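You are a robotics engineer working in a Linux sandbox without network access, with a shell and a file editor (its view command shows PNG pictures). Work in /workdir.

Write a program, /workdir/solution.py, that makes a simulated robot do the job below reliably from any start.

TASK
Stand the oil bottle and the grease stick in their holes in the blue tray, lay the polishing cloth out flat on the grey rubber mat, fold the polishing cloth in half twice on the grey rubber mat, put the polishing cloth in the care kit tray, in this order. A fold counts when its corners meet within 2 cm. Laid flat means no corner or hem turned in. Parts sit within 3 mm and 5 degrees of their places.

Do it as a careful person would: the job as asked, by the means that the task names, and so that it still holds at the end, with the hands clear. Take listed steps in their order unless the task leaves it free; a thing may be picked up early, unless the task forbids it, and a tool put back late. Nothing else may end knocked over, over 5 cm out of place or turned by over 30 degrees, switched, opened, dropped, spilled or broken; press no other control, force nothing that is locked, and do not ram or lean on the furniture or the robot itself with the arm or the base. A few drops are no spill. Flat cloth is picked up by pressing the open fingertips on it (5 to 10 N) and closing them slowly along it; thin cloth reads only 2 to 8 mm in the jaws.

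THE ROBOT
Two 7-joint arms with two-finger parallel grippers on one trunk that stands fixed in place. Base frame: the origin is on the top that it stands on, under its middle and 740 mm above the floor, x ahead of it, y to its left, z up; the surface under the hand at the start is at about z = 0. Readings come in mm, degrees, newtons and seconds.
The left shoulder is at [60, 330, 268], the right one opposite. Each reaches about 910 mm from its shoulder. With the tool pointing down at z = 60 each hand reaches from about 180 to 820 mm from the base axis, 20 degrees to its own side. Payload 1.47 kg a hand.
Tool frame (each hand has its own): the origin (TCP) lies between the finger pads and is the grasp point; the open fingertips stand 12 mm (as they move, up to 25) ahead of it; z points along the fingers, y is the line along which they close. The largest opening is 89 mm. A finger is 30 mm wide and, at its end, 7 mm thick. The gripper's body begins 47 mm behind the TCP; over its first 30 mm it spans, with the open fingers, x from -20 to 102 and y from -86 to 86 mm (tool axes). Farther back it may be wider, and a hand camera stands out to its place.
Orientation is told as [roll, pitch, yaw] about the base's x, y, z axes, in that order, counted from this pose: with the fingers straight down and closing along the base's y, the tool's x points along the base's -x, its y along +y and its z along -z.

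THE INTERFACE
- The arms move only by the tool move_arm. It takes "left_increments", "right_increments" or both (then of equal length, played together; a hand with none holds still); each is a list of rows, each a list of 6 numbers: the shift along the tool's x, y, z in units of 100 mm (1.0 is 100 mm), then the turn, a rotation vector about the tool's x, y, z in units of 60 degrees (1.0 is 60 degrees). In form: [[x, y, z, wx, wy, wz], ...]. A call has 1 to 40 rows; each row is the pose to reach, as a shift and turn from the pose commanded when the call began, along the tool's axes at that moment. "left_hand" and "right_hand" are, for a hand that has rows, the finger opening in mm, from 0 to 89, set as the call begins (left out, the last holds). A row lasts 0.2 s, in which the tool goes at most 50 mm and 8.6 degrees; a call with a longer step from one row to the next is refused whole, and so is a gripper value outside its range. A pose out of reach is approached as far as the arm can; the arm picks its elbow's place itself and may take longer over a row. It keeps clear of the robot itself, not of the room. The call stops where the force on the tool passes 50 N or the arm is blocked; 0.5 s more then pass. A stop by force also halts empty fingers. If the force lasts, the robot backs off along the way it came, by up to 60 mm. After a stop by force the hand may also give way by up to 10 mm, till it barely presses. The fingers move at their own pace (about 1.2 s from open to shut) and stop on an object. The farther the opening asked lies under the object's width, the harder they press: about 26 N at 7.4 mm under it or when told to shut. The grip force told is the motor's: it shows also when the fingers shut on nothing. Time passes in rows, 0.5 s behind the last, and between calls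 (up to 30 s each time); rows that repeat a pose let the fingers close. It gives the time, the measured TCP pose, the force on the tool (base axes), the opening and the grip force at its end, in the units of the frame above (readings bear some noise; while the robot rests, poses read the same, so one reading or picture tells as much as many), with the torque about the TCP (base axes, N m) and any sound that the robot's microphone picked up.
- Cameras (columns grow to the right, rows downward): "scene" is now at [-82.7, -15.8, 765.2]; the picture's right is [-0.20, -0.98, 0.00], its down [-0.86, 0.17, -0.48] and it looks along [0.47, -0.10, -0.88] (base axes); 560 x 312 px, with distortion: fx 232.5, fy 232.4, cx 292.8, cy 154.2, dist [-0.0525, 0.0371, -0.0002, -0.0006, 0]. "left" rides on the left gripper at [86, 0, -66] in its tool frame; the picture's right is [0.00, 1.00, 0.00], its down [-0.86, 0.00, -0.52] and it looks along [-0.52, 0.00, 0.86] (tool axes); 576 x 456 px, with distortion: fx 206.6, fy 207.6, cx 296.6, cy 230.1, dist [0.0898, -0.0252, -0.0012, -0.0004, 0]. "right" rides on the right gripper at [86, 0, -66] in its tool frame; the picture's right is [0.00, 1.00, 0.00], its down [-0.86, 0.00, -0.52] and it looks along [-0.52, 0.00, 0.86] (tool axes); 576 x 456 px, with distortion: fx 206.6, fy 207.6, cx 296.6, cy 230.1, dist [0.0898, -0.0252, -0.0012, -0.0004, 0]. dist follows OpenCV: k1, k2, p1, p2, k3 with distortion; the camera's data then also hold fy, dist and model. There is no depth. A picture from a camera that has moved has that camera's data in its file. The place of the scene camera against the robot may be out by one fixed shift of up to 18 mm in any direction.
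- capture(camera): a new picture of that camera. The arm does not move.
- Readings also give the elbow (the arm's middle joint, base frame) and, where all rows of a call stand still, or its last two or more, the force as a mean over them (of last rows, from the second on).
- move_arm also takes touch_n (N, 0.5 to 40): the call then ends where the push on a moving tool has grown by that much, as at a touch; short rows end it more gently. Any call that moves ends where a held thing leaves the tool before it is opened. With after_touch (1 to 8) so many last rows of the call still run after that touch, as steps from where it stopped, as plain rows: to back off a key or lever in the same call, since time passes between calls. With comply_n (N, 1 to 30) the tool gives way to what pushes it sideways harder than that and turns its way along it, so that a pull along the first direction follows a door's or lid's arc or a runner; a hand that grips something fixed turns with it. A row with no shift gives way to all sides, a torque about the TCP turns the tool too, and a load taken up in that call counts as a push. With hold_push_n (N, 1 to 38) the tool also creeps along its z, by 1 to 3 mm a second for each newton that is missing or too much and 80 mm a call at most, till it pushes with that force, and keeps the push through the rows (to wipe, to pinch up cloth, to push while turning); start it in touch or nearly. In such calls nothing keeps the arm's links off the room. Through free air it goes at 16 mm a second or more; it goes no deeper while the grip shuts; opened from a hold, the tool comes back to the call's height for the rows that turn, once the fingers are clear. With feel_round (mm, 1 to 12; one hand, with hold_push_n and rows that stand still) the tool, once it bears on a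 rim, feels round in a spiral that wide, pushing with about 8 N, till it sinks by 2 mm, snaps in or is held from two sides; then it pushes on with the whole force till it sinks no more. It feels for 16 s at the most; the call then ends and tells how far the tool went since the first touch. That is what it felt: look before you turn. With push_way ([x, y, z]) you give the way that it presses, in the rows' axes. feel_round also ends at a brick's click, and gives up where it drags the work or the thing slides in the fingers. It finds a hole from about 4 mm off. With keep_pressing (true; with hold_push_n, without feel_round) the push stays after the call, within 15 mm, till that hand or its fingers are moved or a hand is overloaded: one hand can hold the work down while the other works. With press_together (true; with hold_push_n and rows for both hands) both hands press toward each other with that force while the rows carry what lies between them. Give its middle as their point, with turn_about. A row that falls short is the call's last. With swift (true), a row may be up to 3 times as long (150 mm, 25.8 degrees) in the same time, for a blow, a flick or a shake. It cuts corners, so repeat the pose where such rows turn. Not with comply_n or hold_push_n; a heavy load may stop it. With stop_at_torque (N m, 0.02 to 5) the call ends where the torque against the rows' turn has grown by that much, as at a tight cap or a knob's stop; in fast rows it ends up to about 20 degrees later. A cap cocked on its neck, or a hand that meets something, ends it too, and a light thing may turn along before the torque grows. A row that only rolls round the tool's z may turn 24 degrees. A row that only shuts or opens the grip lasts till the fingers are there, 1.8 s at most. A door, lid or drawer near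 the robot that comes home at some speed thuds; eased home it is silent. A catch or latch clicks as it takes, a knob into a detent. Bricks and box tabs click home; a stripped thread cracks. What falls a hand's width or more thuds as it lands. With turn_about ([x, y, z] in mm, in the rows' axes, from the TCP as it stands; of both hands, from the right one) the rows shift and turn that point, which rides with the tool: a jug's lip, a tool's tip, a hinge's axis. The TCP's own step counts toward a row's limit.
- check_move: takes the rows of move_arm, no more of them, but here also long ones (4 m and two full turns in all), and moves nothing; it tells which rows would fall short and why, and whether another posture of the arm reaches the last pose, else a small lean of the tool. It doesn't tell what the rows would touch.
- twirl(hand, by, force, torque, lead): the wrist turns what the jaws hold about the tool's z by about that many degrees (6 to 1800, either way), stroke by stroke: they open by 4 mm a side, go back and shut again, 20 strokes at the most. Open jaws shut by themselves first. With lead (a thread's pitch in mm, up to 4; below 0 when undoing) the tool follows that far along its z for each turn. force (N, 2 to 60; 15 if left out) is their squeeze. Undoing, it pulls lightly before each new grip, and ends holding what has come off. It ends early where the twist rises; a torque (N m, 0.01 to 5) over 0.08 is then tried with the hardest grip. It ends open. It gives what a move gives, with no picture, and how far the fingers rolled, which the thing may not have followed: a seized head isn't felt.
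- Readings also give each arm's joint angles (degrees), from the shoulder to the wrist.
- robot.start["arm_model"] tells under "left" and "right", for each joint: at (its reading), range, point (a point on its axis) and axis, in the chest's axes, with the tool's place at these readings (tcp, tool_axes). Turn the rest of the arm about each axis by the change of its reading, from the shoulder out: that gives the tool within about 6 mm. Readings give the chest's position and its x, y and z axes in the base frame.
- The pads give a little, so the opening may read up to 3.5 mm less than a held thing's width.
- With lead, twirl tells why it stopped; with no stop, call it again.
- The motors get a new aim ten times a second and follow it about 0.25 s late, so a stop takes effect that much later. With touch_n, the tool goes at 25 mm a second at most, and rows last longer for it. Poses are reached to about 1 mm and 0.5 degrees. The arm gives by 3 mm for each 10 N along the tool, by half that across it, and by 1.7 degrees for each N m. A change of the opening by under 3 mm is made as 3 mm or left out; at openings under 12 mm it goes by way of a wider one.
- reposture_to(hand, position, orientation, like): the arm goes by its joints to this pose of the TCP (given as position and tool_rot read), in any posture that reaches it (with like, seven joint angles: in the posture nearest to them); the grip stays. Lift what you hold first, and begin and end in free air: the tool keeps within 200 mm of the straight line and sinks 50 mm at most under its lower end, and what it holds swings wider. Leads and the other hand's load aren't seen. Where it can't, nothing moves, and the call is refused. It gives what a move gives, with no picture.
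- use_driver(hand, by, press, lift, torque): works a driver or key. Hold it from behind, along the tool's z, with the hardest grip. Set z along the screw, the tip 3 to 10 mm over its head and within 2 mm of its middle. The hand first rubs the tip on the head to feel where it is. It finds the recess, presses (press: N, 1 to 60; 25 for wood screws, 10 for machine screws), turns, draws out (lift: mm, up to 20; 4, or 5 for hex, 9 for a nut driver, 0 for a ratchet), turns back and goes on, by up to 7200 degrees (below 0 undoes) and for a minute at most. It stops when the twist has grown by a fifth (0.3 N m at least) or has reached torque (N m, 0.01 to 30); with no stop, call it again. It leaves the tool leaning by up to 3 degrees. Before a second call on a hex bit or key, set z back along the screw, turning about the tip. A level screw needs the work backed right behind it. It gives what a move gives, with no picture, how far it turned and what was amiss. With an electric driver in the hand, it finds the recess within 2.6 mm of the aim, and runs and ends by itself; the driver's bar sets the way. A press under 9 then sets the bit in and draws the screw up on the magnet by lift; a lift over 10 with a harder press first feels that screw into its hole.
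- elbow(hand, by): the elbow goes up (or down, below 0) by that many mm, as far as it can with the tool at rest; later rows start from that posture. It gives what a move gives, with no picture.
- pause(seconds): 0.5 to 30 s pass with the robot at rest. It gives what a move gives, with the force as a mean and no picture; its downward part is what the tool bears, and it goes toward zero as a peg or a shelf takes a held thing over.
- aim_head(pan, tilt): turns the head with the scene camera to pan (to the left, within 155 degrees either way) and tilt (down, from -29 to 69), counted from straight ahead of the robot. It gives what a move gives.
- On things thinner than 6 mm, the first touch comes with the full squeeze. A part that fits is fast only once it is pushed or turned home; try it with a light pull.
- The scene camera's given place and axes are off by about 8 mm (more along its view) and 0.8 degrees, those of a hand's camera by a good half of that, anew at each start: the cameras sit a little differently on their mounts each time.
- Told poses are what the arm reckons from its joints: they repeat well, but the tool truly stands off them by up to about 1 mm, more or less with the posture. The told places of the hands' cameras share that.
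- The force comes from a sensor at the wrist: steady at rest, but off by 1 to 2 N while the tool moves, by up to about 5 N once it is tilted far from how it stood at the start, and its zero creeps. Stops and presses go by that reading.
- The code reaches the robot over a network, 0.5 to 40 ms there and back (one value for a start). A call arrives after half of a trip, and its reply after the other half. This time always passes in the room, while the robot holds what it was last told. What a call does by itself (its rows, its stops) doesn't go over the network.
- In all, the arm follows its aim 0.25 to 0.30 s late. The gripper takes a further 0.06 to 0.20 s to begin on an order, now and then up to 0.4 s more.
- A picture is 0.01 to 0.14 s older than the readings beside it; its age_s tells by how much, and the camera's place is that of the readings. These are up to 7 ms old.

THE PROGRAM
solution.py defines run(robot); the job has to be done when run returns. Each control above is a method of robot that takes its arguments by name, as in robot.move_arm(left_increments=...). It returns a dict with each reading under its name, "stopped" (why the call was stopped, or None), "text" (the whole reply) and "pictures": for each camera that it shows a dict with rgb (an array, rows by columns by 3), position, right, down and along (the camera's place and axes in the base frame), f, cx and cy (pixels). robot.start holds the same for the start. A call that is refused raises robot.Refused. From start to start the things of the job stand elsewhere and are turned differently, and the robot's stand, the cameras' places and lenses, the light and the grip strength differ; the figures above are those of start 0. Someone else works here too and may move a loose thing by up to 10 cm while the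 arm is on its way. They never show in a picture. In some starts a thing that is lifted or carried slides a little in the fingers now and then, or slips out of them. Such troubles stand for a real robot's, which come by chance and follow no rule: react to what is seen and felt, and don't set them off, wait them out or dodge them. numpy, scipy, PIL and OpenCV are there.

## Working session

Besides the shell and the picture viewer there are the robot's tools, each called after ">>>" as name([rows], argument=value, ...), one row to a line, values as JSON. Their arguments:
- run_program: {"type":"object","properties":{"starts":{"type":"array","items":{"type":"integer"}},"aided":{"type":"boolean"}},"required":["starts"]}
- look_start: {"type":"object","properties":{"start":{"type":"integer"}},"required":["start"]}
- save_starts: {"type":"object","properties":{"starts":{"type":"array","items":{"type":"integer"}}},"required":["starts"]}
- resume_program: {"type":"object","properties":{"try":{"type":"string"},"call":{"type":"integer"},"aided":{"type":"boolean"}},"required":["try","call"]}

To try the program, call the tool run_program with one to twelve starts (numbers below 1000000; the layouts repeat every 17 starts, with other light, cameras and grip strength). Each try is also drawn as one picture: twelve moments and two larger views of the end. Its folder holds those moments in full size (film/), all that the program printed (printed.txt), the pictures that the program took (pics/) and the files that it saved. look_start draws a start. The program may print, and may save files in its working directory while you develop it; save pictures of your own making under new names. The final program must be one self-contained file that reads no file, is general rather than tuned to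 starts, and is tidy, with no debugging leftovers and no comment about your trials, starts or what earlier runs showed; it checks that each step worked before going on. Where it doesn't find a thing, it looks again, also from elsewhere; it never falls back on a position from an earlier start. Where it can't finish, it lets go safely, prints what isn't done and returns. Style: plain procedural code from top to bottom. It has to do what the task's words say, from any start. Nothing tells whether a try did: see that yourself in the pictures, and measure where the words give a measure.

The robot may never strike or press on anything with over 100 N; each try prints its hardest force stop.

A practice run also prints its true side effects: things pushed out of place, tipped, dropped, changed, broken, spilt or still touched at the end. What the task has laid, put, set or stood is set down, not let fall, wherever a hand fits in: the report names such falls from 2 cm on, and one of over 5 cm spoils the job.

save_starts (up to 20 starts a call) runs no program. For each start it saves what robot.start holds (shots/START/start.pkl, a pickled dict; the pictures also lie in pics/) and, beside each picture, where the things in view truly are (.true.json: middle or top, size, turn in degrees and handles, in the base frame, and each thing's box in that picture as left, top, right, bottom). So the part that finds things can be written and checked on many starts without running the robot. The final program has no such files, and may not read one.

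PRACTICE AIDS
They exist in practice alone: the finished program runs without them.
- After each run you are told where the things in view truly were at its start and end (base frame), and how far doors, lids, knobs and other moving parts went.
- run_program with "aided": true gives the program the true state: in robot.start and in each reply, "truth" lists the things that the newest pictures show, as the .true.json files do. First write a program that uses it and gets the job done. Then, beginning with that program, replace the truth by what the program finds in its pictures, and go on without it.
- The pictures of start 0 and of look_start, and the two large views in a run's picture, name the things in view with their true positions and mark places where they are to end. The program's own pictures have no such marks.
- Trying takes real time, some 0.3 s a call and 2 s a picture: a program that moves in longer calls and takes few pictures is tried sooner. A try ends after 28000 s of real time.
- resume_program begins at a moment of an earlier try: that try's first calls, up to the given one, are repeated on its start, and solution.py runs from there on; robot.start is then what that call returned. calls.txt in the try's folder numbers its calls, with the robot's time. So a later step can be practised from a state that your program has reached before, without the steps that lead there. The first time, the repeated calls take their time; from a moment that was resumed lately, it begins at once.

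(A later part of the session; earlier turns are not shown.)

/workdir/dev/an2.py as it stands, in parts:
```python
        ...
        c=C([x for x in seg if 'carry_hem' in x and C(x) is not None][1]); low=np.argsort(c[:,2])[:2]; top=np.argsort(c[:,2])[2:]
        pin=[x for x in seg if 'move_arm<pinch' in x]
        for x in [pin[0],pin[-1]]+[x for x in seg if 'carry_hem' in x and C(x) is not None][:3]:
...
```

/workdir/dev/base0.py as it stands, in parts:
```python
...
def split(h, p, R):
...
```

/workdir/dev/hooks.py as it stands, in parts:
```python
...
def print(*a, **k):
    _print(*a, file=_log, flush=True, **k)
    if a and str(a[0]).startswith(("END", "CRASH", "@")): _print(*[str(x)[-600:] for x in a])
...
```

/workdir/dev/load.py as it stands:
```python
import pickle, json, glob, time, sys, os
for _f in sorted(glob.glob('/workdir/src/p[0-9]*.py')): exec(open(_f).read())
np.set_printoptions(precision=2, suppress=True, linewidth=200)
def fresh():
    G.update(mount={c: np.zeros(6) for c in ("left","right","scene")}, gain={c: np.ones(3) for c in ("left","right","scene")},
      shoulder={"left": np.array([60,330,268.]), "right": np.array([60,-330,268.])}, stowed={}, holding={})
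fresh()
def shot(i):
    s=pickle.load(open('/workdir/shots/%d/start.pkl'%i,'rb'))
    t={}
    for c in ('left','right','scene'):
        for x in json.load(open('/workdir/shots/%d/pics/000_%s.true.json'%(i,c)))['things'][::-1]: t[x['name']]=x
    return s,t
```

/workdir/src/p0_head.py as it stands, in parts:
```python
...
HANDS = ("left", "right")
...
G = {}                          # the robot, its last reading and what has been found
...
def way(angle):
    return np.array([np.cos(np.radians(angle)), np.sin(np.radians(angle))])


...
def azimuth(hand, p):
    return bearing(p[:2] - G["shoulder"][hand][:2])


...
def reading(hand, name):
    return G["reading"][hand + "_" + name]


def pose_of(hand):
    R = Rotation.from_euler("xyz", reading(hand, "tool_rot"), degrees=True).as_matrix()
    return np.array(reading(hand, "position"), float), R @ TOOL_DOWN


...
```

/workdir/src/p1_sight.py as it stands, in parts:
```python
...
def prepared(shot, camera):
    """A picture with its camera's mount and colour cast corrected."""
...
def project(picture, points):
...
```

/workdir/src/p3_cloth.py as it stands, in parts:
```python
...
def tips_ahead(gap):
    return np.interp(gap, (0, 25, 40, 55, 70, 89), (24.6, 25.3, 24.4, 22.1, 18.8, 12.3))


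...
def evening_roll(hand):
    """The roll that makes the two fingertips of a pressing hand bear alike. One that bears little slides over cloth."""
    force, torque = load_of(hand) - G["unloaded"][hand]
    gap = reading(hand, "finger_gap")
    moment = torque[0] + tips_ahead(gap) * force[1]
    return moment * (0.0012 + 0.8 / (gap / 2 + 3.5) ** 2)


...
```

View /workdir/tmp/a.png

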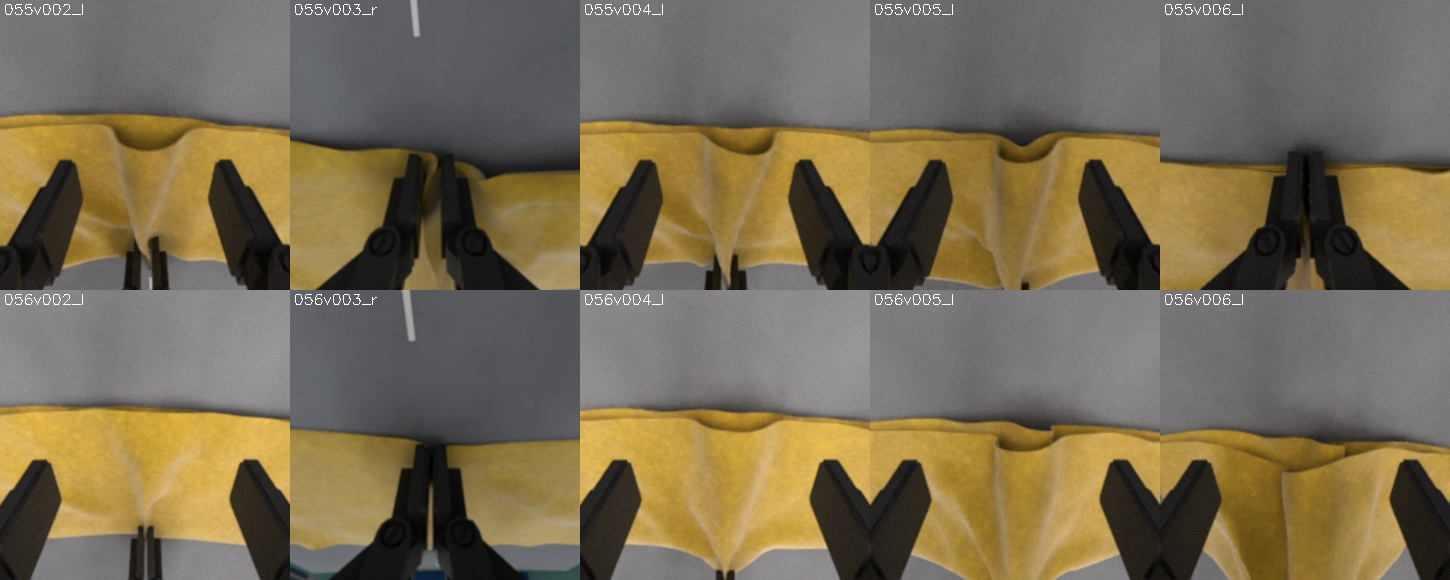

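```bash
cd /workdir; python3 - <<'E'
import pickle,cv2,numpy as np,glob
rows=[[],[]]
for s in (6,9,0,10,7,2):
    fs=sorted(glob.glob('/workdir/runs/082_start%d/v*bare_lower*.pkl'%s))[:2]
    for k,f in enumerate(fs):
        im=pickle.load(open(f,'rb'))['pic']['rgb'][215:335,236:356,::-1]; im=cv2.resize(im,None,fx=2.1,fy=2.1,interpolation=cv2.INTER_CUBIC)
        lab=cv2.cvtColor(im,cv2.COLOR_BGR2LAB); lab[...,0]=cv2.createCLAHE(3,(2,2)).apply(lab[...,0]); im=cv2.cvtColor(lab,cv2.COLOR_LAB2BGR)
        cv2.putText(im,'%d'%s,(3,14),0,0.5,(255,255,255),1); rows[k].append(im)
cv2.imwrite('/workdir/tmp/a.png',np.vstack([np.hstack(r) for r in rows]))
E
```

```text
(no output)
```

View /workdir/tmp/a.png

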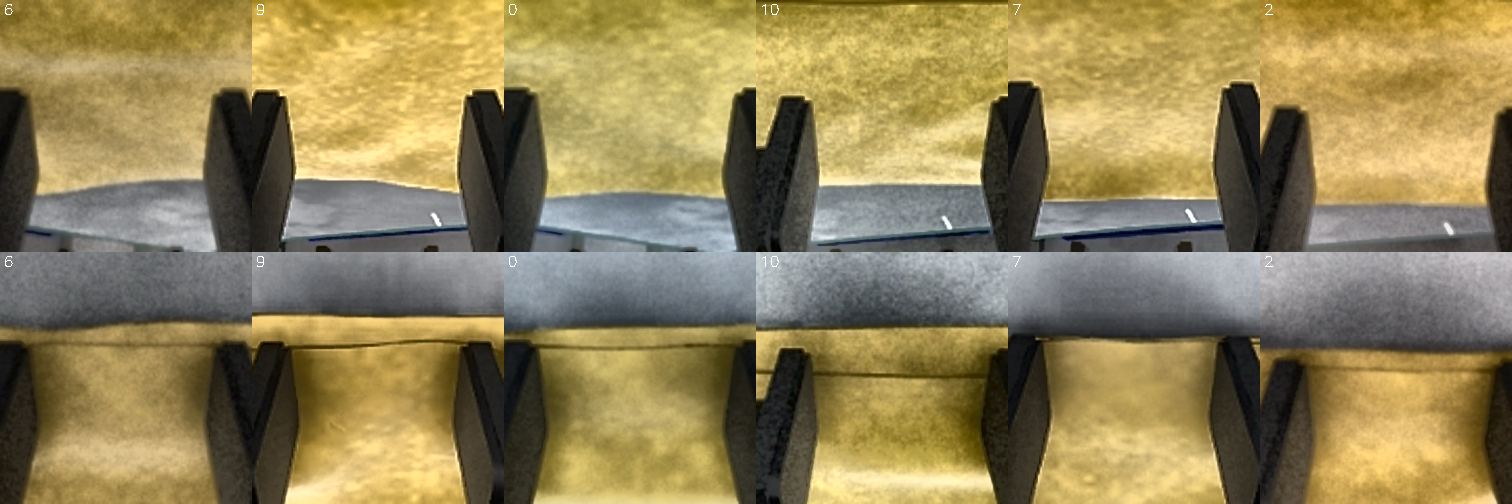

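```bash
cd /workdir; cat > dev/an3.py <<'E'
# an3.py folder... : fold-2 closing in the fold's own frame (along strip from the fold line, toward the spine)
import sys,re,numpy as np
np.set_printoptions(precision=0,suppress=True,linewidth=200)
for fo in sys.argv[1:]:
    L=open('/workdir/runs/%s/log.txt'%fo).read().split('\n'); on=False; fr=None
    for l in L:
        if l.startswith('# FOLD1'): on=True; fr=None; print('==',fo,l[:90])
        if l.startswith('# FOLD2'): on=False; print(l[:90])
        if not on or 'move_arm' not in l or ' C ' not in l or '| r' not in l or '| l' not in l: continue
        if not re.search('hover_over|shift_pressed|take_up|lay_down|release',l): continue
        P=[np.array(x.split(),float) for x in re.findall(r'\| [lr] \[([^]]*)\]',l)]; g=re.findall(r'g([\d.]+/\d+)',l); C=np.array(eval(re.findall(r'C (\[\[.*?\]\])',l)[0]),float)
        if fr is None:
            u=(P[1]-P[0])[:2]; u/=np.linalg.norm(u); m=(P[0]+P[1])[:2]/2
            if (C[:,:2].mean(0)-m)@u>0: u=-u
            fr=(m,np.c_[[-u[1],u[0]],u]); order=np.argsort((C[:,:2]-m)@fr[1][:,0]); C0=(C[order,:2]-m)@fr[1]; P0=[(p[:2]-m)@fr[1] for p in P]; print('  start',' '.join('(%4.0f %3.0f z%2.0f)'%(*c,z) for c,z in zip(C0,C[order,2])))
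        if 'lay_down' in l or 'release' in l: continue
        c=(C[order,:2]-fr[0])@fr[1]-C0
        print('  ',l.split()[1][9:22].ljust(13),' '.join('(%3.0f %3.0f)'%tuple(x) for x in c),'| hands',' '.join('(%2.0f %3.0f z%2.0f)'%(*((p[:2]-fr[0])@fr[1]),p[2]) for p in P),g)
E
python3 dev/an3.py 082_start0 082_start10 082_start7 082_start2
```

```text
== 082_start0 # FOLD1 (  0   0 z 4) (  7  -4 z 5) max 9 | (  0   0 z 4) (  2  -9 z20) max 18 t446 C [[44
  start (-172 -72 z 4) (-164 -74 z20) ( 165 -73 z 4) ( 170 -80 z 5)
   hover_over    (  0   0) (  0   0) (  0   0) (  0   0) | hands ( 0 -76 z69) (-0  76 z67) ['45.7/0', '45.7/0']
   shift_pressed (  0   0) (  3   1) (  0   0) ( -3   1) | hands ( 0 -63 z28) ( 2  67 z30) ['46.4/1', '46.4/1']
   shift_pressed (  0   0) (  4  -0) (  0   0) ( -4   0) | hands (-0 -59 z28) ( 2  67 z30) ['46.1/0', '46.8/3']
   shift_pressed (  0   0) (  4   1) (  0   0) ( -5   0) | hands (-0 -65 z31) ( 2  67 z30) ['46.8/2', '46.8/3']
   shift_pressed (  0   0) (  5   5) ( -4  -3) (-10  -3) | hands (-2 -65 z32) ( 5  67 z31) ['34.9/4', '33.5/2']
   shift_pressed (  5  -1) ( 10   5) ( -9  -5) (-16  -3) | hands (-1 -66 z33) ( 4  68 z31) ['23.0/2', '25.6/4']
   shift_pressed ( 20  -8) ( 26  -3) (-10  -4) (-17   0) | hands ( 0 -65 z33) ( 3  68 z32) ['12.2/1', '13.7/8']
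   shift_pressed ( 25 -12) ( 33  -5) (-11  -4) (-21  -1) | hands ( 1 -65 z32) ( 1  69 z32) ['3.2/11', '7.2/14']
   take_up       ( 25 -12) ( 32  -6) (-11  -4) (-21  -1) | hands ( 1 -67 z41) ( 2  66 z39) ['3.2/11', '7.2/14']
# FOLD2 (  0   0 z 5) ( 10  -1 z 6) ( 12  16 z 8) ( -6  18 z22) max 29 t506 C [[324,-64,5]
== 082_start10 # FOLD1 (  0   0 z 6) (  7  11 z10) max 14 | (  0   0 z 4) ( -3 -12 z18) max 19 t362 C [[3
  start (-172 -74 z 4) (-160 -72 z18) ( 163 -75 z10) ( 174 -68 z 6)
   hover_over    (  0   0) (  0   0) (  0   0) (  0   0) | hands ( 0 -75 z69) (-0  75 z67) ['45.9/0', '45.9/0']
   shift_pressed (  0   0) (  3   1) ( -0   1) ( -1  -0) | hands ( 1 -62 z29) ( 2  65 z30) ['46.2/1', '46.6/2']
   shift_pressed (  0   0) (  3   1) ( -0   1) ( -1  -0) | hands ( 1 -62 z29) ( 2  65 z30) ['46.2/1', '46.6/2']
   shift_pressed (  0   0) (  4  -0) (  0   0) ( -1  -0) | hands ( 3 -71 z30) ( 2  65 z30) ['47.4/3', '46.6/2']
   shift_pressed (  5  -1) (  9   0) (  0   0) ( -1   0) | hands ( 1 -71 z32) ( 4  65 z31) ['33.7/1', '35.5/2']
   shift_pressed (  9  -2) ( 13   3) ( -6  -1) ( -5   2) | hands ( 2 -71 z32) ( 4  65 z32) ['25.2/5', '22.9/2']
   shift_pressed ( 16  -4) ( 18   4) (-15  -4) (-14   4) | hands ( 0 -71 z32) ( 4  65 z32) ['10.7/2', '11.8/4']
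   shift_pressed ( 19  -5) ( 20   7) (-17  -5) (-18   5) | hands ( 0 -71 z32) ( 4  64 z31) ['3.3/12', '1.9/28']
   take_up       ( 19  -6) ( 20   4) (-17  -5) (-20   5) | hands (-1 -73 z41) (-0  64 z39) ['2.2/9', '1.9/28']
# FOLD2 (  0   0 z 4) (  1   7 z 4) (  1  29 z 5) ( -5  18 z23) max 29 t419 C [[381,62,4],
== 082_start7 # FOLD1 (  0   0 z11) (  2  -3 z17) max 7 | (  0   0 z 4) (-14   8 z 4) max 16 t405 C [[30
  start (-177 -63 z 4) (-169 -77 z 4) ( 159 -76 z11) ( 162 -77 z17)
   hover_over    (  0   0) (  0   0) (  0   0) (  0   0) | hands ( 0 -78 z70) ( 0  78 z67) ['46.4/0', '46.0/0']
   shift_pressed (  0   0) (  5   1) ( -2   1) ( -3   1) | hands ( 1 -62 z29) ( 1  67 z30) ['46.4/1', '46.9/2']
   shift_pressed (  0   0) (  8   3) ( -2   2) ( -5   2) | hands ( 1 -54 z29) ( 1  67 z30) ['46.4/1', '46.9/3']
   shift_pressed (  0   0) (  8   3) ( -2   2) ( -5   2) | hands ( 1 -62 z31) ( 1  67 z30) ['47.3/4', '47.3/2']
   shift_pressed (  2   0) (  9  11) ( -5   5) (-10   6) | hands (-2 -61 z33) ( 1  67 z30) ['35.2/4', '34.8/3']
   shift_pressed (  9  -2) ( 15   9) ( -9   4) (-14   5) | hands (-2 -61 z33) ( 3  67 z31) ['24.9/4', '25.3/2']
   shift_pressed ( 16  -4) ( 22   7) (-14   4) (-19   6) | hands (-2 -61 z33) ( 2  67 z32) ['12.3/3', '10.8/4']
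   shift_pressed ( 20  -7) ( 26   4) (-17   3) (-22   5) | hands (-2 -61 z33) ( 2  66 z31) ['3.3/28', '2.4/8']
   take_up       ( 22 -10) ( 27   2) (-19   5) (-23   5) | hands (-1 -63 z43) (-0  68 z39) ['3.3/28', '2.4/7']
# FOLD2 (  0   0 z 4) (-12   9 z 4) (-28   2 z 5) ( -7   7 z 8) max 28 t462 C [[401,85,4],
== 082_start2 # FOLD1 (  0   0 z 5) ( 42 -37 z18) max 58 | (  0   0 z 4) (  4   0 z 4) max 4 t540 C [[23
  start (-167 -77 z 4) (-167 -73 z 4) ( 132 -32 z 5) ( 169 -75 z18)
   hover_over    (  0   0) (  0   0) (  0   0) (  0   0) | hands ( 0 -76 z69) ( 0  76 z67) ['45.9/0', '45.6/0']
   shift_pressed (  4   1) (  0   0) ( -0   1) ( -2  -1) | hands ( 0 -63 z29) ( 1  67 z30) ['46.5/2', '46.5/2']
   shift_pressed (  4   0) (  0   0) ( -0   1) ( -3  -1) | hands ( 1 -62 z28) ( 1  67 z30) ['46.5/1', '46.5/2']
   shift_pressed (  4   0) (  0   0) ( -1   0) ( -2  -0) | hands ( 0 -68 z30) ( 1  67 z30) ['46.8/2', '46.5/2']
   shift_pressed (  8   4) (  1   2) ( -4   1) ( -6  -1) | hands ( 1 -68 z32) ( 2  66 z32) ['33.5/3', '34.1/3']
   shift_pressed ( 12   6) (  5   2) (-10   1) (-11  -1) | hands (-0 -67 z32) ( 2  66 z32) ['25.1/4', '25.1/3']
   shift_pressed ( 22   2) ( 15  -2) (-13   2) (-14   1) | hands ( 1 -68 z32) ( 1  66 z32) ['13.6/5', '11.5/0']
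   shift_pressed ( 27  -2) ( 20  -6) (-13   2) (-15   2) | hands ( 2 -68 z33) ( 2  65 z32) ['8.7/23', '3.1/6']
   take_up       ( 27  -2) ( 21  -6) (-18   3) (-21   3) | hands (-1 -70 z42) ( 0  66 z40) ['3.1/25', '2.5/4']
# FOLD2 (  0   0 z 4) ( -4  13 z 4) (-13  44 z 6) (  5  16 z16) max 46 t593 C [[338,95,4],
```

```bash
cd /workdir; cat > dev/an4.py <<'E'
# an4.py folder... : corners in the held ridge's frame (ahead, toward spine hand, z) through the fold-2 lay
import sys,re,numpy as np
for fo in sys.argv[1:]:
    L=open('/workdir/runs/%s/log.txt'%fo).read().split('\n'); on=not fo.startswith('08') or fo[:3]=='083'; fr=None
    for l in L:
        if l.startswith('# FOLD1'): on=True; fr=None
        if l.startswith('# FOLD2'): on=False
        if not on or 'move_arm' not in l or ' C ' not in l or '| r' not in l or '| l' not in l: continue
        if not re.search('hover_over|take_up|lay_down|release',l): continue
        P=[np.array(x.split(),float) for x in re.findall(r'\| [lr] \[([^]]*)\]',l)]; g=re.findall(r'g([\d.]+/\d+)',l); C=np.array(eval(re.findall(r'C (\[\[.*?\]\])',l)[0]),float)
        u=(P[1]-P[0])[:2]; u/=np.linalg.norm(u); m=(P[0]+P[1])[:2]/2
        if fr is None:
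            sg=-1 if (C[:,:2].mean(0)-m)@u>0 else 1; u=u*sg; a=(C[:,:2]-m)@[-u[1],u[0]]; order=np.lexsort((C[:,2],np.sign(a))); fr=1; print('==',fo)
        else: u=u*sg
        c=(C[order,:2]-m)@np.c_[[-u[1],u[0]],u]
        print('  ',l.split()[1][9:18].ljust(9),' '.join('(%4.0f %4.0f z%2.0f)'%(*x,z) for x,z in zip(c,C[order,2])),'dz %.0f'%(sg*(P[1][2]-P[0][2])),g)
E
python3 dev/an4.py 082_start0 082_start10 082_start7 082_start2 076_start4
```

```text
== 082_start0
   hover_ove (-172  -72 z 4) (-164  -74 z20) ( 165  -73 z 4) ( 170  -80 z 5) dz -2 ['45.7/0', '45.7/0']
   take_up   (-149  -83 z 4) (-132  -80 z19) ( 153  -76 z 4) ( 148  -80 z 4) dz -2 ['3.2/11', '7.2/14']
   lay_down  ( -15  -64 z31) ( -42  -75 z70) (  -3  -86 z29) (  -4  -87 z34) dz -1 ['3.2/11', '7.2/13']
   lay_down  (-154  -76 z 8) (-136  -74 z24) (-152  -94 z 6) (-143  -92 z 5) dz 1 ['3.2/11', '7.2/14']
   release   (-154  -77 z 8) (-136  -75 z23) (-152  -94 z 6) (-142  -92 z 5) dz 1 ['36.0/0', '36.0/0']
   lay_down  (-171  -72 z 8) (-153  -70 z22) (-169  -89 z 6) (-159  -88 z 5) dz 4 ['36.0/0', '36.0/0']
== 082_start10
   hover_ove (-172  -74 z 4) (-160  -72 z18) ( 174  -68 z 6) ( 163  -75 z10) dz -2 ['45.9/0', '45.9/0']
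   take_up   (-152  -77 z 4) (-138  -65 z18) ( 155  -58 z 4) ( 147  -75 z12) dz -2 ['2.2/9', '1.9/28']
   lay_down  (  -7  -78 z28) ( -43  -66 z47) (  15  -42 z17) (   5  -74 z27) dz -1 ['2.2/9', '1.9/28']
   lay_down  (-159  -82 z 4) (-154  -63 z23) (-160  -53 z 5) (-160  -75 z 4) dz -1 ['2.2/9', '1.9/28']
   release   (-159  -82 z 4) (-155  -64 z22) (-161  -53 z 5) (-161  -75 z 4) dz -1 ['36.3/0', '35.9/0']
   lay_down  (-175  -78 z 4) (-171  -60 z23) (-177  -50 z 5) (-176  -71 z 4) dz 1 ['36.3/0', '35.9/0']
== 082_start7
   hover_ove (-177  -63 z 4) (-169  -77 z 4) ( 159  -76 z11) ( 162  -77 z17) dz -3 ['46.4/0', '46.0/0']
   take_up   (-154  -75 z 4) (-141  -77 z 6) ( 141  -73 z20) ( 139  -74 z20) dz -3 ['3.3/28', '2.4/7']
   lay_down  ( -18  -89 z29) ( -30  -79 z44) (   7  -75 z40) (  10  -74 z41) dz -4 ['2.9/28', '2.4/7']
   lay_down  (-160  -83 z 4) (-154  -76 z 8) (-132  -81 z 5) (-148  -74 z 4) dz -3 ['3.3/28', '2.4/7']
   release   (-160  -83 z 4) (-154  -76 z 8) (-133  -81 z 5) (-149  -74 z 4) dz -3 ['36.1/0', '35.6/0']
   lay_down  (-183  -80 z 4) (-176  -73 z 8) (-155  -78 z 5) (-171  -71 z 4) dz -1 ['36.1/0', '35.6/0']
== 082_start2
   hover_ove (-167  -73 z 4) (-167  -77 z 4) ( 132  -32 z 5) ( 169  -75 z18) dz -2 ['45.9/0', '45.6/0']
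   take_up   (-145  -78 z 4) (-139  -77 z 6) ( 115  -27 z 5) ( 148  -69 z 7) dz -3 ['3.1/25', '2.5/4']
   lay_down  (  -0  -80 z41) ( -32  -70 z48) (  -3  -36 z48) (   1  -69 z32) dz -0 ['3.1/25', '2.5/4']
   lay_down  (-156  -86 z 4) (-161  -70 z16) (-143  -42 z 6) (-152  -73 z 4) dz -1 ['3.1/25', '2.5/4']
   release   (-156  -86 z 4) (-161  -70 z16) (-143  -42 z 6) (-152  -73 z 4) dz -1 ['36.0/0', '35.6/0']
   lay_down  (-178  -83 z 4) (-183  -67 z16) (-165  -39 z 6) (-174  -70 z 4) dz 1 ['36.0/0', '35.6/0']
== 076_start4
   hover_ove (-168  -73 z 6) (-162  -74 z10) ( 172  -79 z 4) ( 167  -75 z 4) dz -3 ['45.6/0', '45.6/0']
   lay_down  ( -19  -77 z22) ( -29  -68 z48) (  -7  -68 z23) ( -14  -73 z25) dz -1 ['3.2/9', '2.1/27']
   lay_down  (-166  -78 z10) (-150  -74 z15) (-154  -71 z 4) (-160  -74 z 8) dz -2 ['3.2/9', '2.1/28']
   release   (-166  -78 z10) (-151  -74 z14) (-155  -71 z 4) (-160  -74 z 8) dz -2 ['36.5/0', '35.9/0']
   lay_down  (-187  -75 z10) (-172  -70 z14) (-176  -67 z 4) (-181  -71 z 8) dz -1 ['36.5/0', '35.9/0']
```

```bash
cd /workdir
cat > dev/tr.py <<'E'
# tr.py folder [n] : the calls before each trouble
import sys,re
L=[l.rstrip() for l in open('/workdir/runs/%s/log.txt'%sys.argv[1])]; n=int(sys.argv[2]) if len(sys.argv)>2 else 3; most=int(sys.argv[3]) if len(sys.argv)>3 else 9
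for k,l in enumerate(L):
    if l.startswith('Trouble') and most:
        most-=1
        for x in [x for x in L[max(k-14,0):k] if not x.startswith(('!!','>>',' ['))][-n:]: print(re.sub(r' +',' ',x).replace('move_arm<','')[:330])
        print('  ',[x.split()[1] for x in L[max(k-8,0):k] if x.startswith('!!')],l[:200])
E
python3 dev/tr.py 082_start4 3 6; echo; python3 dev/tr.py 082_start11 3 3
```

```text
 PIC v030_l_look_at_cloth-pinch_tip-shake_
 234.8 travel | l [352.4 130.3 113.3] [ 0 0 116] F[ 0 0 -1] g53.6/0
 PIC v031_l_pinch_corners-pinch_tip-shake_
   ['close_on', 'pinch_corners', 'shake_out', 'flatten'] Trouble: the cloth is no longer where it was
 320.3 carry_hem | l [374.3 55.2 348.6] [ 0 0 90] F[ 0 0 -1] g2.9/8 | r [ 223.8 -131.7 347.2] [0 0 5] F[0 0 0] g2.1/28 C [[399,98,29],[375,45,341],[212,-133,334],[178,-147,39]] top 341 open 0.22
 321.5 carry_hem | l [385. 82. 353.2] [ 0 0 104] F[ 0 0 -1] g2.9/8 | r [ 261.7 -131.6 352.3] [ 0 0 14] F[0 0 0] g2.1/28 C [[396,128,32],[387,72,345],[250,-135,339],[253,-165,45]] top 345 open 0.22
 TEXT ['right hand out of reach, approached as far as the arm can: row 2 (row 2: joint 1, 7 at its end (1 is at the shoulder); short by 19.0 mm and 5.0 degrees)'] [-75.3, 26.2, 127.2, 109.7, -20.6, 86.9, -20.4] [175.2, 47.0, -150.0, 128.2, 21.5, 94.4, -175.4]
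   ['stretch', 'shake_out', 'flatten'] Trouble: the left hand fell short of its aim
 TEXT ['right hand out of reach, approached as far as the arm can: row 2 (row 2: joint 1, 7 at its end (1 is at the shoulder); short by 24.0 mm and 0.0 degrees)'] [-70.0, 17.2, 109.1, 136.1, -20.9, 51.5, -23.2] [175.6, 34.0, -125.0, 161.3, 37.3, 47.2, -175.4]
 342.6 travel | r [ 264.4 -126.6 129.9] [-2 1 12] F[ 0 -1 0] g50.4/0
 TEXT ['right hand out of reach, approached as far as the arm can: row 2 (row 2: joint 1, 7 at its end (1 is at the shoulder); short by 20.0 mm and 1.0 degrees)'] [-70.0, 17.2, 109.1, 136.1, -20.9, 51.5, -23.2] [175.3, 41.0, -128.9, 157.5, 35.6, 57.9, -175.3]
   ['flatten'] Trouble: the right hand fell short of its aim
 381.1 drag_out | l [452.6 242.8 58.2] [ 0 0 137] F[0 0 0] g3.2/28 C [[341,139,1],[369,59,4],[437,60,35],[445,166,26]] top 57 open 0.26
 384.3 travel | r [328.4 -21.9 265.7] [ 0 0 166] F[ 0 -1 0] g88.3/0
 PIC v042_r_look_at_cloth-pinch_tip-shake_
   ['shake_out', 'flatten'] Trouble: no free corner of the cloth was seen
 408.8 take_up | l [446.2 135.8 39.6] [ 6 0 87] F[ 0 0 -1] g3.6/27 C [[336,140,1],[371,55,4],[429,61,36],[423,158,41]] top 46 open 0.23
 414.0 drag_out | l [265.6 -91.6 447.2] [ 0 0 82] F[ 0 0 -1] g3.2/28 C [[234,-118,249],[284,-172,336],[239,-164,436],[248,-59,448]] top 451 open 0.12
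 TEXT ['left hand out of reach, approached as far as the arm can: row 19 (row 19: the arm would meet the other arm; short by 18.0 mm and 0.0 degrees)'] [-78.6, -4.5, 139.6, 76.2, 3.3, 100.5, -36.6] [83.5, 39.6, -126.5, 122.9, 31.1, 84.3, -10.7]
   ['drag_out', 'shake_out', 'flatten'] Trouble: the left hand fell short of its aim
 448.4 take_up | l [312.7 -55. 38.6] [ 5 0 123] F[ 0 0 -1] g3.6/28 C [[206,-122,1],[303,-161,1],[307,-170,11],[293,-76,47]] top 57 open 0.18
 452.7 drag_out | l [ 255.3 -109.9 433.3] [ 0 0 92] F[ 0 0 -1] g3.6/28 C [[323,-23,166],[251,-98,107],[259,-155,261],[218,-120,396]] top 445 open 0.11
 TEXT ['left hand out of reach, approached as far as the arm can: row 14 (row 14: the arm would meet the other arm; short by 15.0 mm and 3.0 degrees)'] [-81.8, -5.8, 144.9, 77.2, 3.2, 98.0, -24.7] [82.4, 40.5, -126.2, 122.5, 31.6, 85.2, 2.7]
   ['drag_out', 'shake_out', 'flatten'] Trouble: the left hand fell short of its aim

 283.8 close_on | r [ 539.4 -187.6 28.2] [ -4 1 -134] F[ 32 -19 0] g33.2/23 C [[251,84,29],[282,-150,20],[550,-198,12],[528,132,4]] top 43 open 0.87
 284.8 close_on | r [ 539.3 -187.8 28.2] [ -4 1 -134] F[ 35 -24 0] g33.2/24 C [[251,84,30],[282,-150,20],[549,-198,12],[528,132,4]] top 43 open 0.87
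 285.7 take_up | r [ 542.1 -191.2 28.8] [ -4 2 -134] F[ 4 -3 0] g24.9/11 stopped in row 2 (right hand): the force on the tool passed its limit at 61 N (the reading C [[251,85,29],[286,-151,19],[549,-198,12],[528,129,6]] top 43 open 0.86
   ['close_on', 'pinch_corners', 'shake_out', 'flatten'] Trouble: the arm was stopped: stopped in row 2 (right hand): the force on the tool passed its limit at 61 N (the readings are from after the stop); the commanded pose is now the measured one
 304.7 travel | l [522.6 114. 113.1] [ 0 0 139] F[0 0 0] g53.9/0 | r [ 546.1 -189.2 112.4] [-1 0 49] F[0 0 0] g53.9/0
 PIC v035_l_pinch_corners-lay_again-flatte
 PIC v036_r_pinch_corners-lay_again-flatte
   ['close_on', 'pinch_corners', 'flatten'] Trouble: the cloth is no longer where it was
 317.4 travel | l [520.8 115.6 110.2] [ 0 -1 139] F[0 0 0] g53.9/0 | r [ 542.3 -190.5 112.7] [-1 0 49] F[0 0 0] g53.9/0
 PIC v038_l_pinch_corners-lay_again-flatte
 PIC v039_r_pinch_corners-lay_again-flatte
   ['close_on', 'pinch_corners', 'flatten'] Trouble: the cloth is no longer where it was
```

```bash
cd /workdir; python3 dev/tv2.py 4 300 1.7 runs/082_start11/v03[0-6]*.pkl runs/082_start4/v04[12]*.pkl  runs/082_start4/v03[01]*.pkl | head; ls runs/082_start11/v03[0-6]*; python3 - <<'E'
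import pickle,glob,numpy as np
exec(open('/workdir/dev/load.py').read())
for s in range(12):
    out={'left':[],'right':[]}
    for f in sorted(glob.glob('/workdir/runs/082_start%d/v*.pkl'%s))[::3]:
        d=pickle.load(open(f,'rb')); G.update(d['G']); G['reading']=d['reading']
        for h in HANDS:
            p,R=pose_of(h); j=reading(h,'joint angles'); e=np.array(reading(h,'elbow'))-G['shoulder'][h]
            side=e[:2]@way(azimuth(h,p)+90)
            out[h].append('%d/%d'%(j[0],side))
    for h in HANDS: print(s,h[0],' '.join(out[h]))
E
```

```text
runs/082_start11/v030_l_pinch_corners-pinch_tip-shake_.pkl
runs/082_start11/v031_r_look_at_cloth-pinch_tip-shake_.pkl
runs/082_start11/v032_r_pinch_corners-pinch_tip-shake_.pkl
runs/082_start11/v033_s_survey-find_cloth-flatten.pkl
runs/082_start11/v034_r_look_at_cloth-find_cloth-flatt.pkl
runs/082_start11/v035_l_pinch_corners-lay_again-flatte.pkl
runs/082_start11/v036_r_pinch_corners-lay_again-flatte.pkl
0 l 14/70 14/70 39/-10 2/47 5/7 10/24 -40/104 -17/63 -18/60 -43/110 -83/-122 -39/-120 5/29 0/68 -26/154 -90/-78 -114/-46 -63/-68 -12/59
0 r 33/-120 55/2 16/-76 36/-130 36/-130 30/-111 30/-111 30/-111 43/-152 43/-152 55/-31 49/42 28/-105 8/-57 30/-1 -26/1 16/-52 5/17 -20/-7
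1 l 2/46 2/46 22/-69 -21/5 -10/11 -3/28 -4/23 -27/38 -39/-23 -29/30 2/8 11/-59 48/14 34/9 13/-5 45/1 18/79 37/1 36/2 2/45 0/39 34/-3 1/6 3/12
1 r 42/-151 63/1 18/-81 36/-130 36/-130 36/-130 38/-136 38/-136 70/-4 51/28 65/-19 63/29 11/-64 39/-3 31/6 -7/-28 36/-32 -17/-11 -83/-170 -89/-25 20/-84 -21/-113 -115/-233 -115/-233
2 l 14/71 14/70 35/-47 -10/22 1/8 3/12 2/10 -12/9 -23/1 0/-44 15/-27 0/-38 -19/74 4/-119 26/-48 9/-1 -17/11 17/24 -5/-35 -5/34
2 r 53/-193 80/-21 33/-120 49/-174 49/-173 49/-173 49/-181 49/-180 72/-58 68/-20 49/-5 11/-63 47/-13 46/-7 12/0 0/-40 51/3 28/-15 -22/-3 -22/-3
3 l 8/58 8/58 -1/0 -13/19 -11/43 -7/27 3/-2 -27/62 -15/14 -12/51 3/-7 -44/47 11/-7 -3/-32 44/44 34/19 37/26
3 r 15/-73 48/0 14/-69 25/-96 25/-96 35/-18 19/-80 19/-80 43/-58 31/-114 31/-114 31/-114 13/-67 32/-1 -113/219 -1/-39 1/-43
4 l 13/68 13/69 37/-14 0/39 9/4 8/0 -11/21 7/4 -13/17 6/3 13/-22 13/40 4/58 -131/175 -131/173 -137/154 -137/148 -137/151
4 r 49/-179 74/-20 32/-116 46/-167 47/-168 47/-169 18/-117 105/94 105/95 145/180 167/161 110/83 176/63 142/173 83/167 83/167 82/171 84/162
5 l 0/43 0/43 21/-77 -23/2 21/76 -8/38 -29/19 -46/-35 1/95 23/-98 -68/-79 -32/132 -77/-104 -137/148 -126/193 -108/215 -34/95 -81/170 -49/109 -138/149 -57/129 -134/162 -75/129 -138/146 -144/125 -147/120 -144/128 -141/138 -149/112 -43/235 -131/175 -26/68
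5 r 34/-123 55/16 9/-59 24/-95 24/-93 24/-93 24/-93 24/-93 29/-106 29/-106 29/-106 29/-106 40/-16 43/-5 13/-58 14/-70 14/-70 9/-59 8/-59 4/-71 6/-54 6/-54 8/-57 96/-106 29/-52 6/49 13/55 25/-97 20/42 32/-117 35/-74 10/-61
6 l -12/20 -12/20 13/-37 -27/-3 -13/33 -5/31 -38/-22 -18/30 -36/-19 -32/27 6/70 -93/38 -3/108 -50/168 -17/154 0/188 -122/209 -129/183 -101/-58 -111/-19 -105/-49 -78/-104
6 r 49/-177 73/-21 32/-115 47/-169 47/-169 47/-169 46/-196 50/-182 50/-182 54/-6 57/-31 50/-2 29/-108 48/67 2/-45 11/-64 27/0 41/-150 75/-22 32/-118 37/-138 37/-4
7 l 0/41 0/41 24/-23 -15/15 -1/18 0/17 1/12 -12/14 -23/2 -3/13 -111/-74 -90/18 -18/125 -64/-70 5/54 -10/11 -17/72 -15/64
7 r 32/-119 54/1 13/-69 28/-106 28/-105 28/-105 30/-113 30/-112 50/-28 42/0 31/-114 42/15 94/26 148/-145 164/-140 69/-247 69/-247 69/-246
8 l -5/32 -5/32 18/-33 -19/7 -5/23 0/20 0/14 -13/17 -24/0 -7/10 -8/-87 3/76 -106/-108 -101/-37 -107/52 -144/-13 -47/-197 -50/-197 -36/-242 -101/-68
8 r 33/-120 56/0 17/-77 38/-138 38/-138 38/-138 41/-151 41/-151 52/-44 51/-2 52/3 42/-29 33/-120 47/-5 32/0 13/3 16/5 15/1 24/6 1/-45
9 l 0/43 0/42 24/-22 -12/19 18/37 -3/15 -21/5 0/14 -22/3 -17/11 0/5 -3/-33 2/47 11/-36 21/-3 15/13 29/0 19/18 24/3 16/0 -11/21 21/-9 26/3 7/-6
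9 r 32/-119 54/3 15/-72 41/-59 26/-99 26/-99 25/-101 29/-107 29/-106 28/40 60/-3 17/-74 48/-15 33/-34 -10/-24 23/38 -7/-28 -17/-11 10/-2 34/20 48/-1 33/-118 72/106 31/-114
10 l 10/63 10/62 34/-20 -4/33 24/28 0/8 -16/13 4/10 -17/13 3/4 0/21 13/35 3/51 4/8 -21/4 3/71
10 r 44/-159 71/-15 29/-106 35/-200 48/-176 48/-176 45/-208 49/-180 49/-180 53/-4 68/-50 35/-130 73/-2 48/-175 65/22 28/-103
11 l 22/90 22/90 47/-7 6/54 17/-2 12/-7 10/-7 0/-17 -7/28 8/1 24/-25 -7/28 -2/39 0/41 0/41 0/41 0/40 0/40
11 r 34/-123 56/0 18/-79 42/-148 42/-146 42/-146 43/-156 43/-156 56/-51 73/-8 37/0 23/-2 29/8 28/11 30/7 28/10 29/7 28/9
```

View /workdir/tmp/a.png

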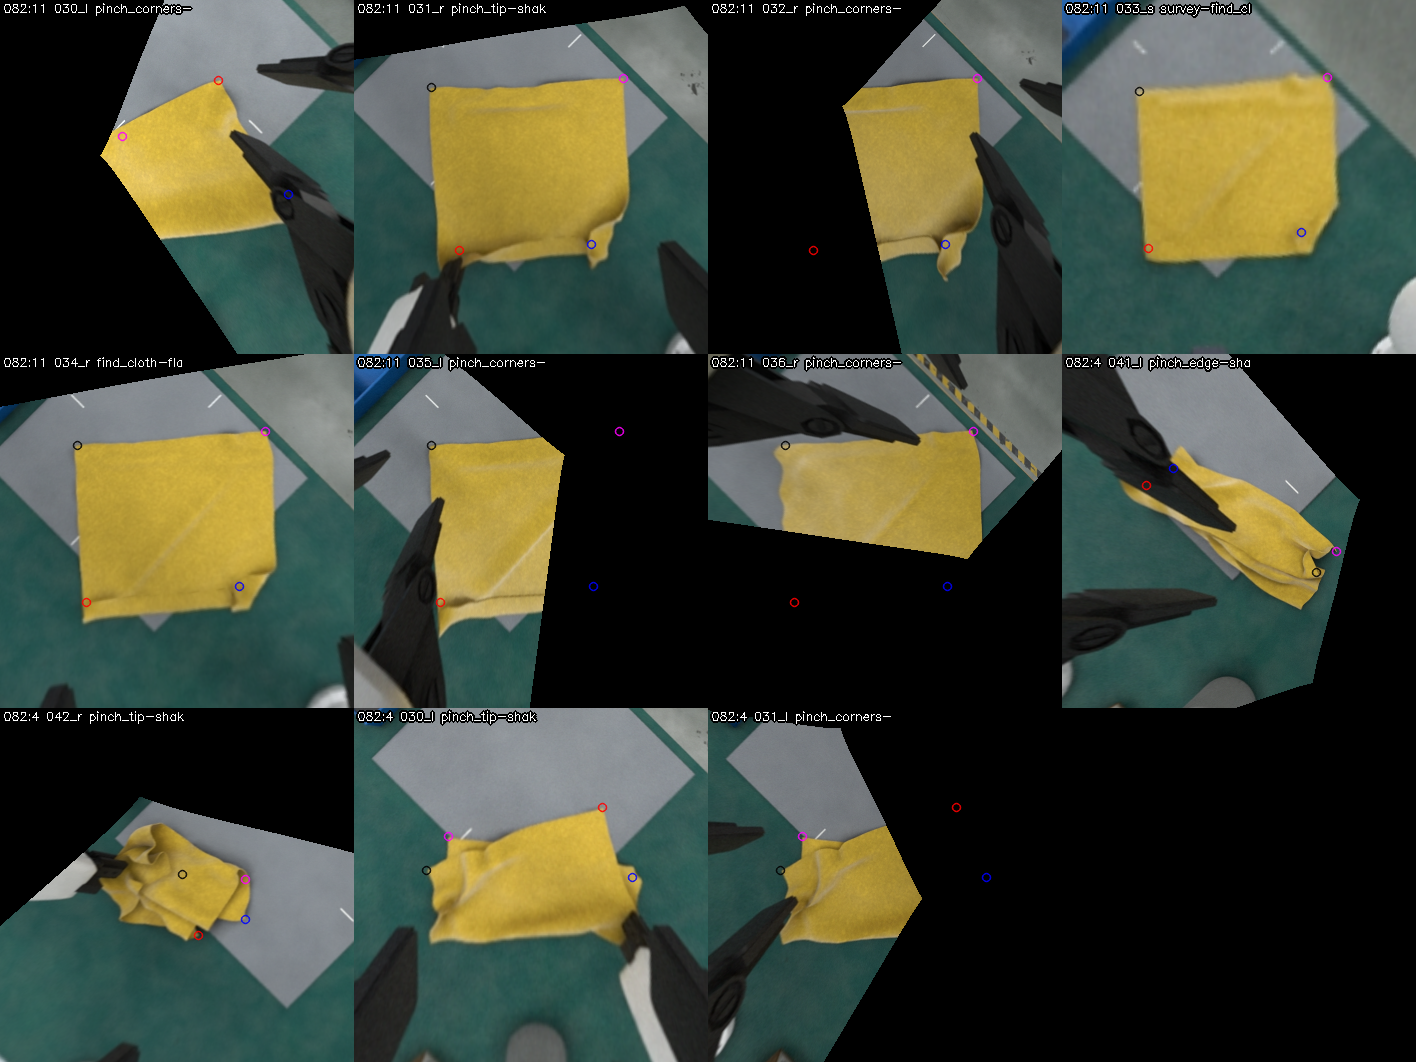

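```bash
cd /workdir; python3 dev/tr.py 082_start3 2 9 | cut -c1-300; echo; python3 dev/tr.py 082_start9 2 4| cut -c1-300; echo;  python3 dev/tr.py 082_start8 3 3| cut -c1-300; echo; python3 dev/tr.py 082_start0 3 1| cut -c1-300
```

```text
 92.2 release | l [192.3 387.3 75.3] [ 0 -16 174] F[0 0 0] g52.4/0 r [188 388 50] t0 g [ 426 -323 32] t0
 93.4 open_and_rise | l [193. 387.5 157.3] [ 0 -16 174] F[ 0 -1 1] g52.4/0 r [188 388 50] t0 g [ 426 -323 32] t0
   ['held_offset', 'insert_part', 'stow_part'] Trouble: the oil bottle has slid in the fingers
 188.0 take_part | l [414.9 77.1 57.8] [ 0 0 114] F[0 0 1] g21.6/28 r [191 482 53] t0 g [414 79 35] t0
 192.5 carry | l [337.9 331.5 71.7] [ 0 0 150] F[ 0 -1 0] g13.6/0 stopped in row 19 (left hand): the held thing left the tool; the commanded pose is now the r [191 482 53] t0 g [366 291 35] t0
   ['insert_part', 'stow_part'] Trouble: the left hand lost its hold
# FLAT? (0.70, [271.2 260.1 297. 303. ], [13.6 5. 34.6 18.4], -5.71) t352 C [[449,87,43],[447,369,4],[149,351,4],[198,87,4]] top 43 open 0.69
 360.6 travel | l [419.8 339.4 172.4] [ 0 4 137] F[-1 0 0] g54.0/0 | r [351.8 230.6 165.6] [ -4 -3 -137] F[-1 1 1] g54.0/0 stopped in row 27 (left hand): the force on the tool passed its limit at 59 N (the reading
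   ['pinch_corners', 'flatten'] Trouble: the arm was stopped: stopped in row 27 (left hand): the force on the tool passed its limit at 59 N (the readings are from after the stop) (hand on the other arm); the commanded pose is now th
Trouble: the arm was stopped: stopped in row 27 (left hand): the force on the tool passed its limit at 59 N (the readings are from after the stop) (hand on the other arm); the commanded pose is now the measured one
 366.0 travel | r [ 424.6 -491. 308.1] [ 0 1 168] F[0 0 0] g88.8/0
   ['pinch_corners', 'flatten', 'flatten'] Trouble: the right hand fell short of its aim
 376.1 travel | l [418.9 368.2 148.7] [ 0 5 136] F[-1 -1 -1] g54.0/0 | r [345.5 268.6 140. ] [ 0 1 -153] F[ 4 -2 -1] g54.0/0 stopped in row 29 (right hand): the arm was blocked (hand on the other arm); the commanded
 TEXT ['right hand out of reach, approached as far as the arm can: row 29 (row 29: the arm would meet the other arm; short by 22.0 mm and 1.0 degrees)'] [32.4, -21.7, -40.4, 148.7, -13.5, 45.5, -41.4] [51.3, 44.3, 20.9, 70.2, -16.5, 67.2, 45.9]
   ['pinch_corners', 'flatten'] Trouble: the arm was stopped: stopped in row 29 (right hand): the arm was blocked (hand on the other arm); the commanded pose is now the measured one
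 394.3 travel | l [420.6 370.1 149.9] [ 1 6 136] F[-1 -2 0] g54.0/0 | r [334.9 272.9 144.6] [ -1 1 -156] F[1 0 2] g54.0/0 stopped in row 29 (right hand): the force on the tool passed its limit at 52 N (the readin
 TEXT ['right hand out of reach, approached as far as the arm can: row 29 (row 29: the arm would meet the other arm; short by 22.0 mm and 2.0 degrees)'] [29.2, -20.5, -37.9, 148.3, -10.2, 45.3, -44.1] [54.6, 42.9, 16.8, 70.9, -12.8, 66.5, 47.9]
   ['pinch_corners', 'flatten'] Trouble: the arm was stopped: stopped in row 29 (right hand): the force on the tool passed its limit at 52 N (the readings are from after the stop) (hand on the other arm); the commanded pose is now t
 412.4 travel | l [423.2 368.1 153.3] [ 0 6 136] F[ 0 -2 0] g54.0/0 | r [335.3 271.2 145.6] [ -1 1 -156] F[ 2 -1 0] g54.0/0 stopped in row 29 (right hand): the force on the tool passed its limit at 53 N (the readin
 TEXT ['right hand out of reach, approached as far as the arm can: row 29 (row 29: the arm would meet the other arm; short by 20.0 mm and 2.0 degrees)'] [26.8, -20.0, -34.9, 148.0, -8.8, 45.3, -45.0] [55.4, 42.3, 15.0, 71.4, -10.6, 66.1, 46.6]
   ['pinch_corners', 'flatten'] Trouble: the arm was stopped: stopped in row 29 (right hand): the force on the tool passed its limit at 53 N (the readings are from after the stop) (hand on the other arm); the commanded pose is now t
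 430.3 close_on | l [442. 360.2 100.5] [ 1 -2 141] F[ 0 -1 0] g54.0/0 | r [191.7 307.4 107.4] [ 2 1 -132] F[0 0 1] g54.0/0 C [[449,87,43],[447,369,4],[149,351,4],[198,87,4]] top 43 open 0.69
 TEXT ['right hand out of reach, approached as far as the arm can: row 7 (row 7: the arm would meet the other arm; short by 23.0 mm and 2.0 degrees)'] [29.5, -3.7, -33.9, 143.3, -3.9, 41.6, -40.3] [66.3, 44.3, 18.8, 74.9, -17.1, 63.8, 39.8]
   ['close_on', 'pinch_corners', 'flatten'] Trouble: the left hand fell short of its aim
 449.3 travel | l [423. 364.3 156. ] [ 0 5 136] F[-1 -2 -1] g54.0/0 | r [333.1 264.6 151.1] [ -1 -1 -155] F[ 2 0 -1] g54.0/0 stopped in row 29 (right hand): the force on the tool passed its limit at 52 N (the readin
 TEXT ['right hand out of reach, approached as far as the arm can: row 29 (row 29: the arm would meet the other arm; short by 25.0 mm and 2.0 degrees)'] [26.6, -19.9, -33.8, 147.4, -8.9, 46.6, -43.7] [56.4, 41.2, 12.8, 71.7, -7.5, 67.6, 44.1]
   ['pinch_corners', 'flatten'] Trouble: the arm was stopped: stopped in row 29 (right hand): the force on the tool passed its limit at 52 N (the readings are from after the stop) (hand on the other arm); the commanded pose is now t

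 172.8 travel | l [241. -43.9 113. ] [ 0 0 55] F[0 0 0] g53.6/0
 PIC v027_l_pinch_edge-shake_out-flatten-s
   ['close_on', 'pinch_edge', 'shake_out', 'flatten'] Trouble: the cloth is no longer where it was
 229.1 close_on | r [263.7 -27.7 25.8] [ 4 0 -43] F[-26 -24 9] g46.3/22 C [[253,-41,4],[318,154,1],[405,237,29],[344,43,5]] top 75 open 0.35
 230.7 take_up | r [260.6 -31.7 27.5] [ 4 0 -44] F[-24 -16 -12] g35.9/25 C [[250,-43,4],[318,154,1],[405,237,28],[344,43,4]] top 75 open 0.36
   ['close_on', 'pinch_corners', 'shake_out', 'flatten'] Trouble: the right hand fell short of its aim
 357.9 carry_hem | l [275.5 -36.5 346.6] [ 0 0 -70] F[ 0 0 -1] g2.3/28 | r [499.8 -2.9 347.4] [ 0 0 -40] F[0 0 0] g1.3/28 C [[221,-101,46],[533,-39,12],[500,-4,323],[275,-33,331]] top 334 open 0.24
 359.8 carry_hem | l [306. 61.2 356.5] [ 0 0 -118] F[ 0 0 -1] g2.3/28 | r [480.7 -82.1 356.4] [ 0 0 -88] F[0 0 0] g0.0/22 stopped in row 7 (right hand): the held thing left the tool; the commanded pose is now the C [[216,77,60],[447,37,4],[328,69,50],[308,64,341]] top 343 open 0.22
   ['stretch', 'shake_out', 'flatten'] Trouble: the right hand lost its hold
 551.0 close_on | l [462.5 215.8 30.6] [ 6 0 -178] F[0 1 1] g0.0/22 | r [274.3 16.3 29.2] [-5 0 92] F[ 0 -2 7] g2.1/8 C [[707,22,4],[463,221,5],[275,19,17],[476,-221,12]] top 20 open 0.97
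 552.1 take_up | l [462.8 215.5 44.3] [ 6 0 -178] F[ 0 0 -1] g0.0/22 | r [274.6 15.8 39.2] [-5 0 92] F[1 0 1] g2.1/8 C [[707,22,4],[464,233,11],[275,19,27],[476,-221,12]] top 28 open 0.97
   ['close_on', 'pinch_corners', 'flatten'] Trouble: the left hand lost its hold

 573.6 close_on | l [347.9 -51.6 28.2] [ 3 0 -78] F[-4 2 9] g13.6/1 | r [ 575.3 -191.4 27.9] [ -6 0 -168] F[-4 -2 9] g13.2/1 C [[457,201,27],[666,-7,5],[580,-215,1],[342,-46,19]] top 27 open 0.85
 575.1 close_on | l [352.8 -50.9 28. ] [ 4 0 -78] F[-4 2 9] g2.8/11 | r [ 575.4 -187.5 27.9] [ -6 0 -168] F[-2 -3 9] g0.0/23 C [[457,199,27],[663,-11,5],[569,-211,1],[352,-43,24]] top 27 open 0.84
 576.1 take_up | l [353. -49.8 37.8] [ 4 0 -78] F[0 0 0] g2.8/11 | r [ 573.5 -185.4 37.2] [ -6 0 -167] F[0 0 0] g0.0/22 C [[457,200,27],[663,-11,5],[574,-220,-13],[352,-42,34]] top 34 open 0.84
   ['close_on', 'pinch_corners', 'flatten'] Trouble: the right hand lost its hold

 75.2 take_part | l [412.8 -75.1 58.3] [ 0 0 101] F[0 0 0] g56.2/0 r [412 -76 50] t0 g [ 228 -424 32] t0
 77.2 take_part | l [412.8 -75. 58.4] [ 0 0 101] F[0 0 0] g32.0/25 r [413 -76 50] t1 g [ 228 -424 32] t0
 83.4 carry | l [526. 187.9 71.6] [ 0 0 133] F[1 0 0] g22.3/0 stopped in row 29 (left hand): the held thing left the tool; the commanded pose is now the r [578 137 19] t90 g [ 228 -424 32] t0
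   ['insert_part', 'stow_part'] Trouble: the left hand lost its hold
```

```bash
cd /workdir; python3 - <<'E'
import pickle,cv2,numpy as np,glob
exec(open('/workdir/dev/load.py').read())
ims=[]
for s in (6,9,0,10,7,2):
    f=sorted(glob.glob('/workdir/runs/082_start%d/v*bare_lower*.pkl'%s))[1]
    d=pickle.load(open(f,'rb')); G.update(d['G']); G['reading']=d['reading']; pic=prepared(d['pic'],d['cam']); p,R=pose_of(d['cam']); gap=reading(d['cam'],'finger_gap')
    x,y=np.meshgrid(np.arange(40,-20,-0.15),np.arange(-38,38,0.15),indexing='ij')
    pts=p+np.stack([x,y,0*x],-1)@R.T; pts[...,2]=5.5
    rc=project(pic,pts); im=np.stack([map_coordinates(pic['rgb'][...,k],rc,order=3) for k in (2,1,0)],-1).clip(0,255).astype(np.uint8).copy()
    for xx in (15,10,20): cv2.line(im,(0,int((40-xx)/0.15)),(25 if xx!=15 else 60,int((40-xx)/0.15)),(0,0,255),1)
    cv2.putText(im,'%d tips z %.1f'%(s,p[2]-tips_ahead(gap)),(3,14),0,0.5,(255,255,255),1); ims.append(im)
cv2.imwrite('/workdir/tmp/a.png',np.vstack([np.hstack(ims[:3]),np.hstack(ims[3:])]))
E
```

```text
(no output)
```

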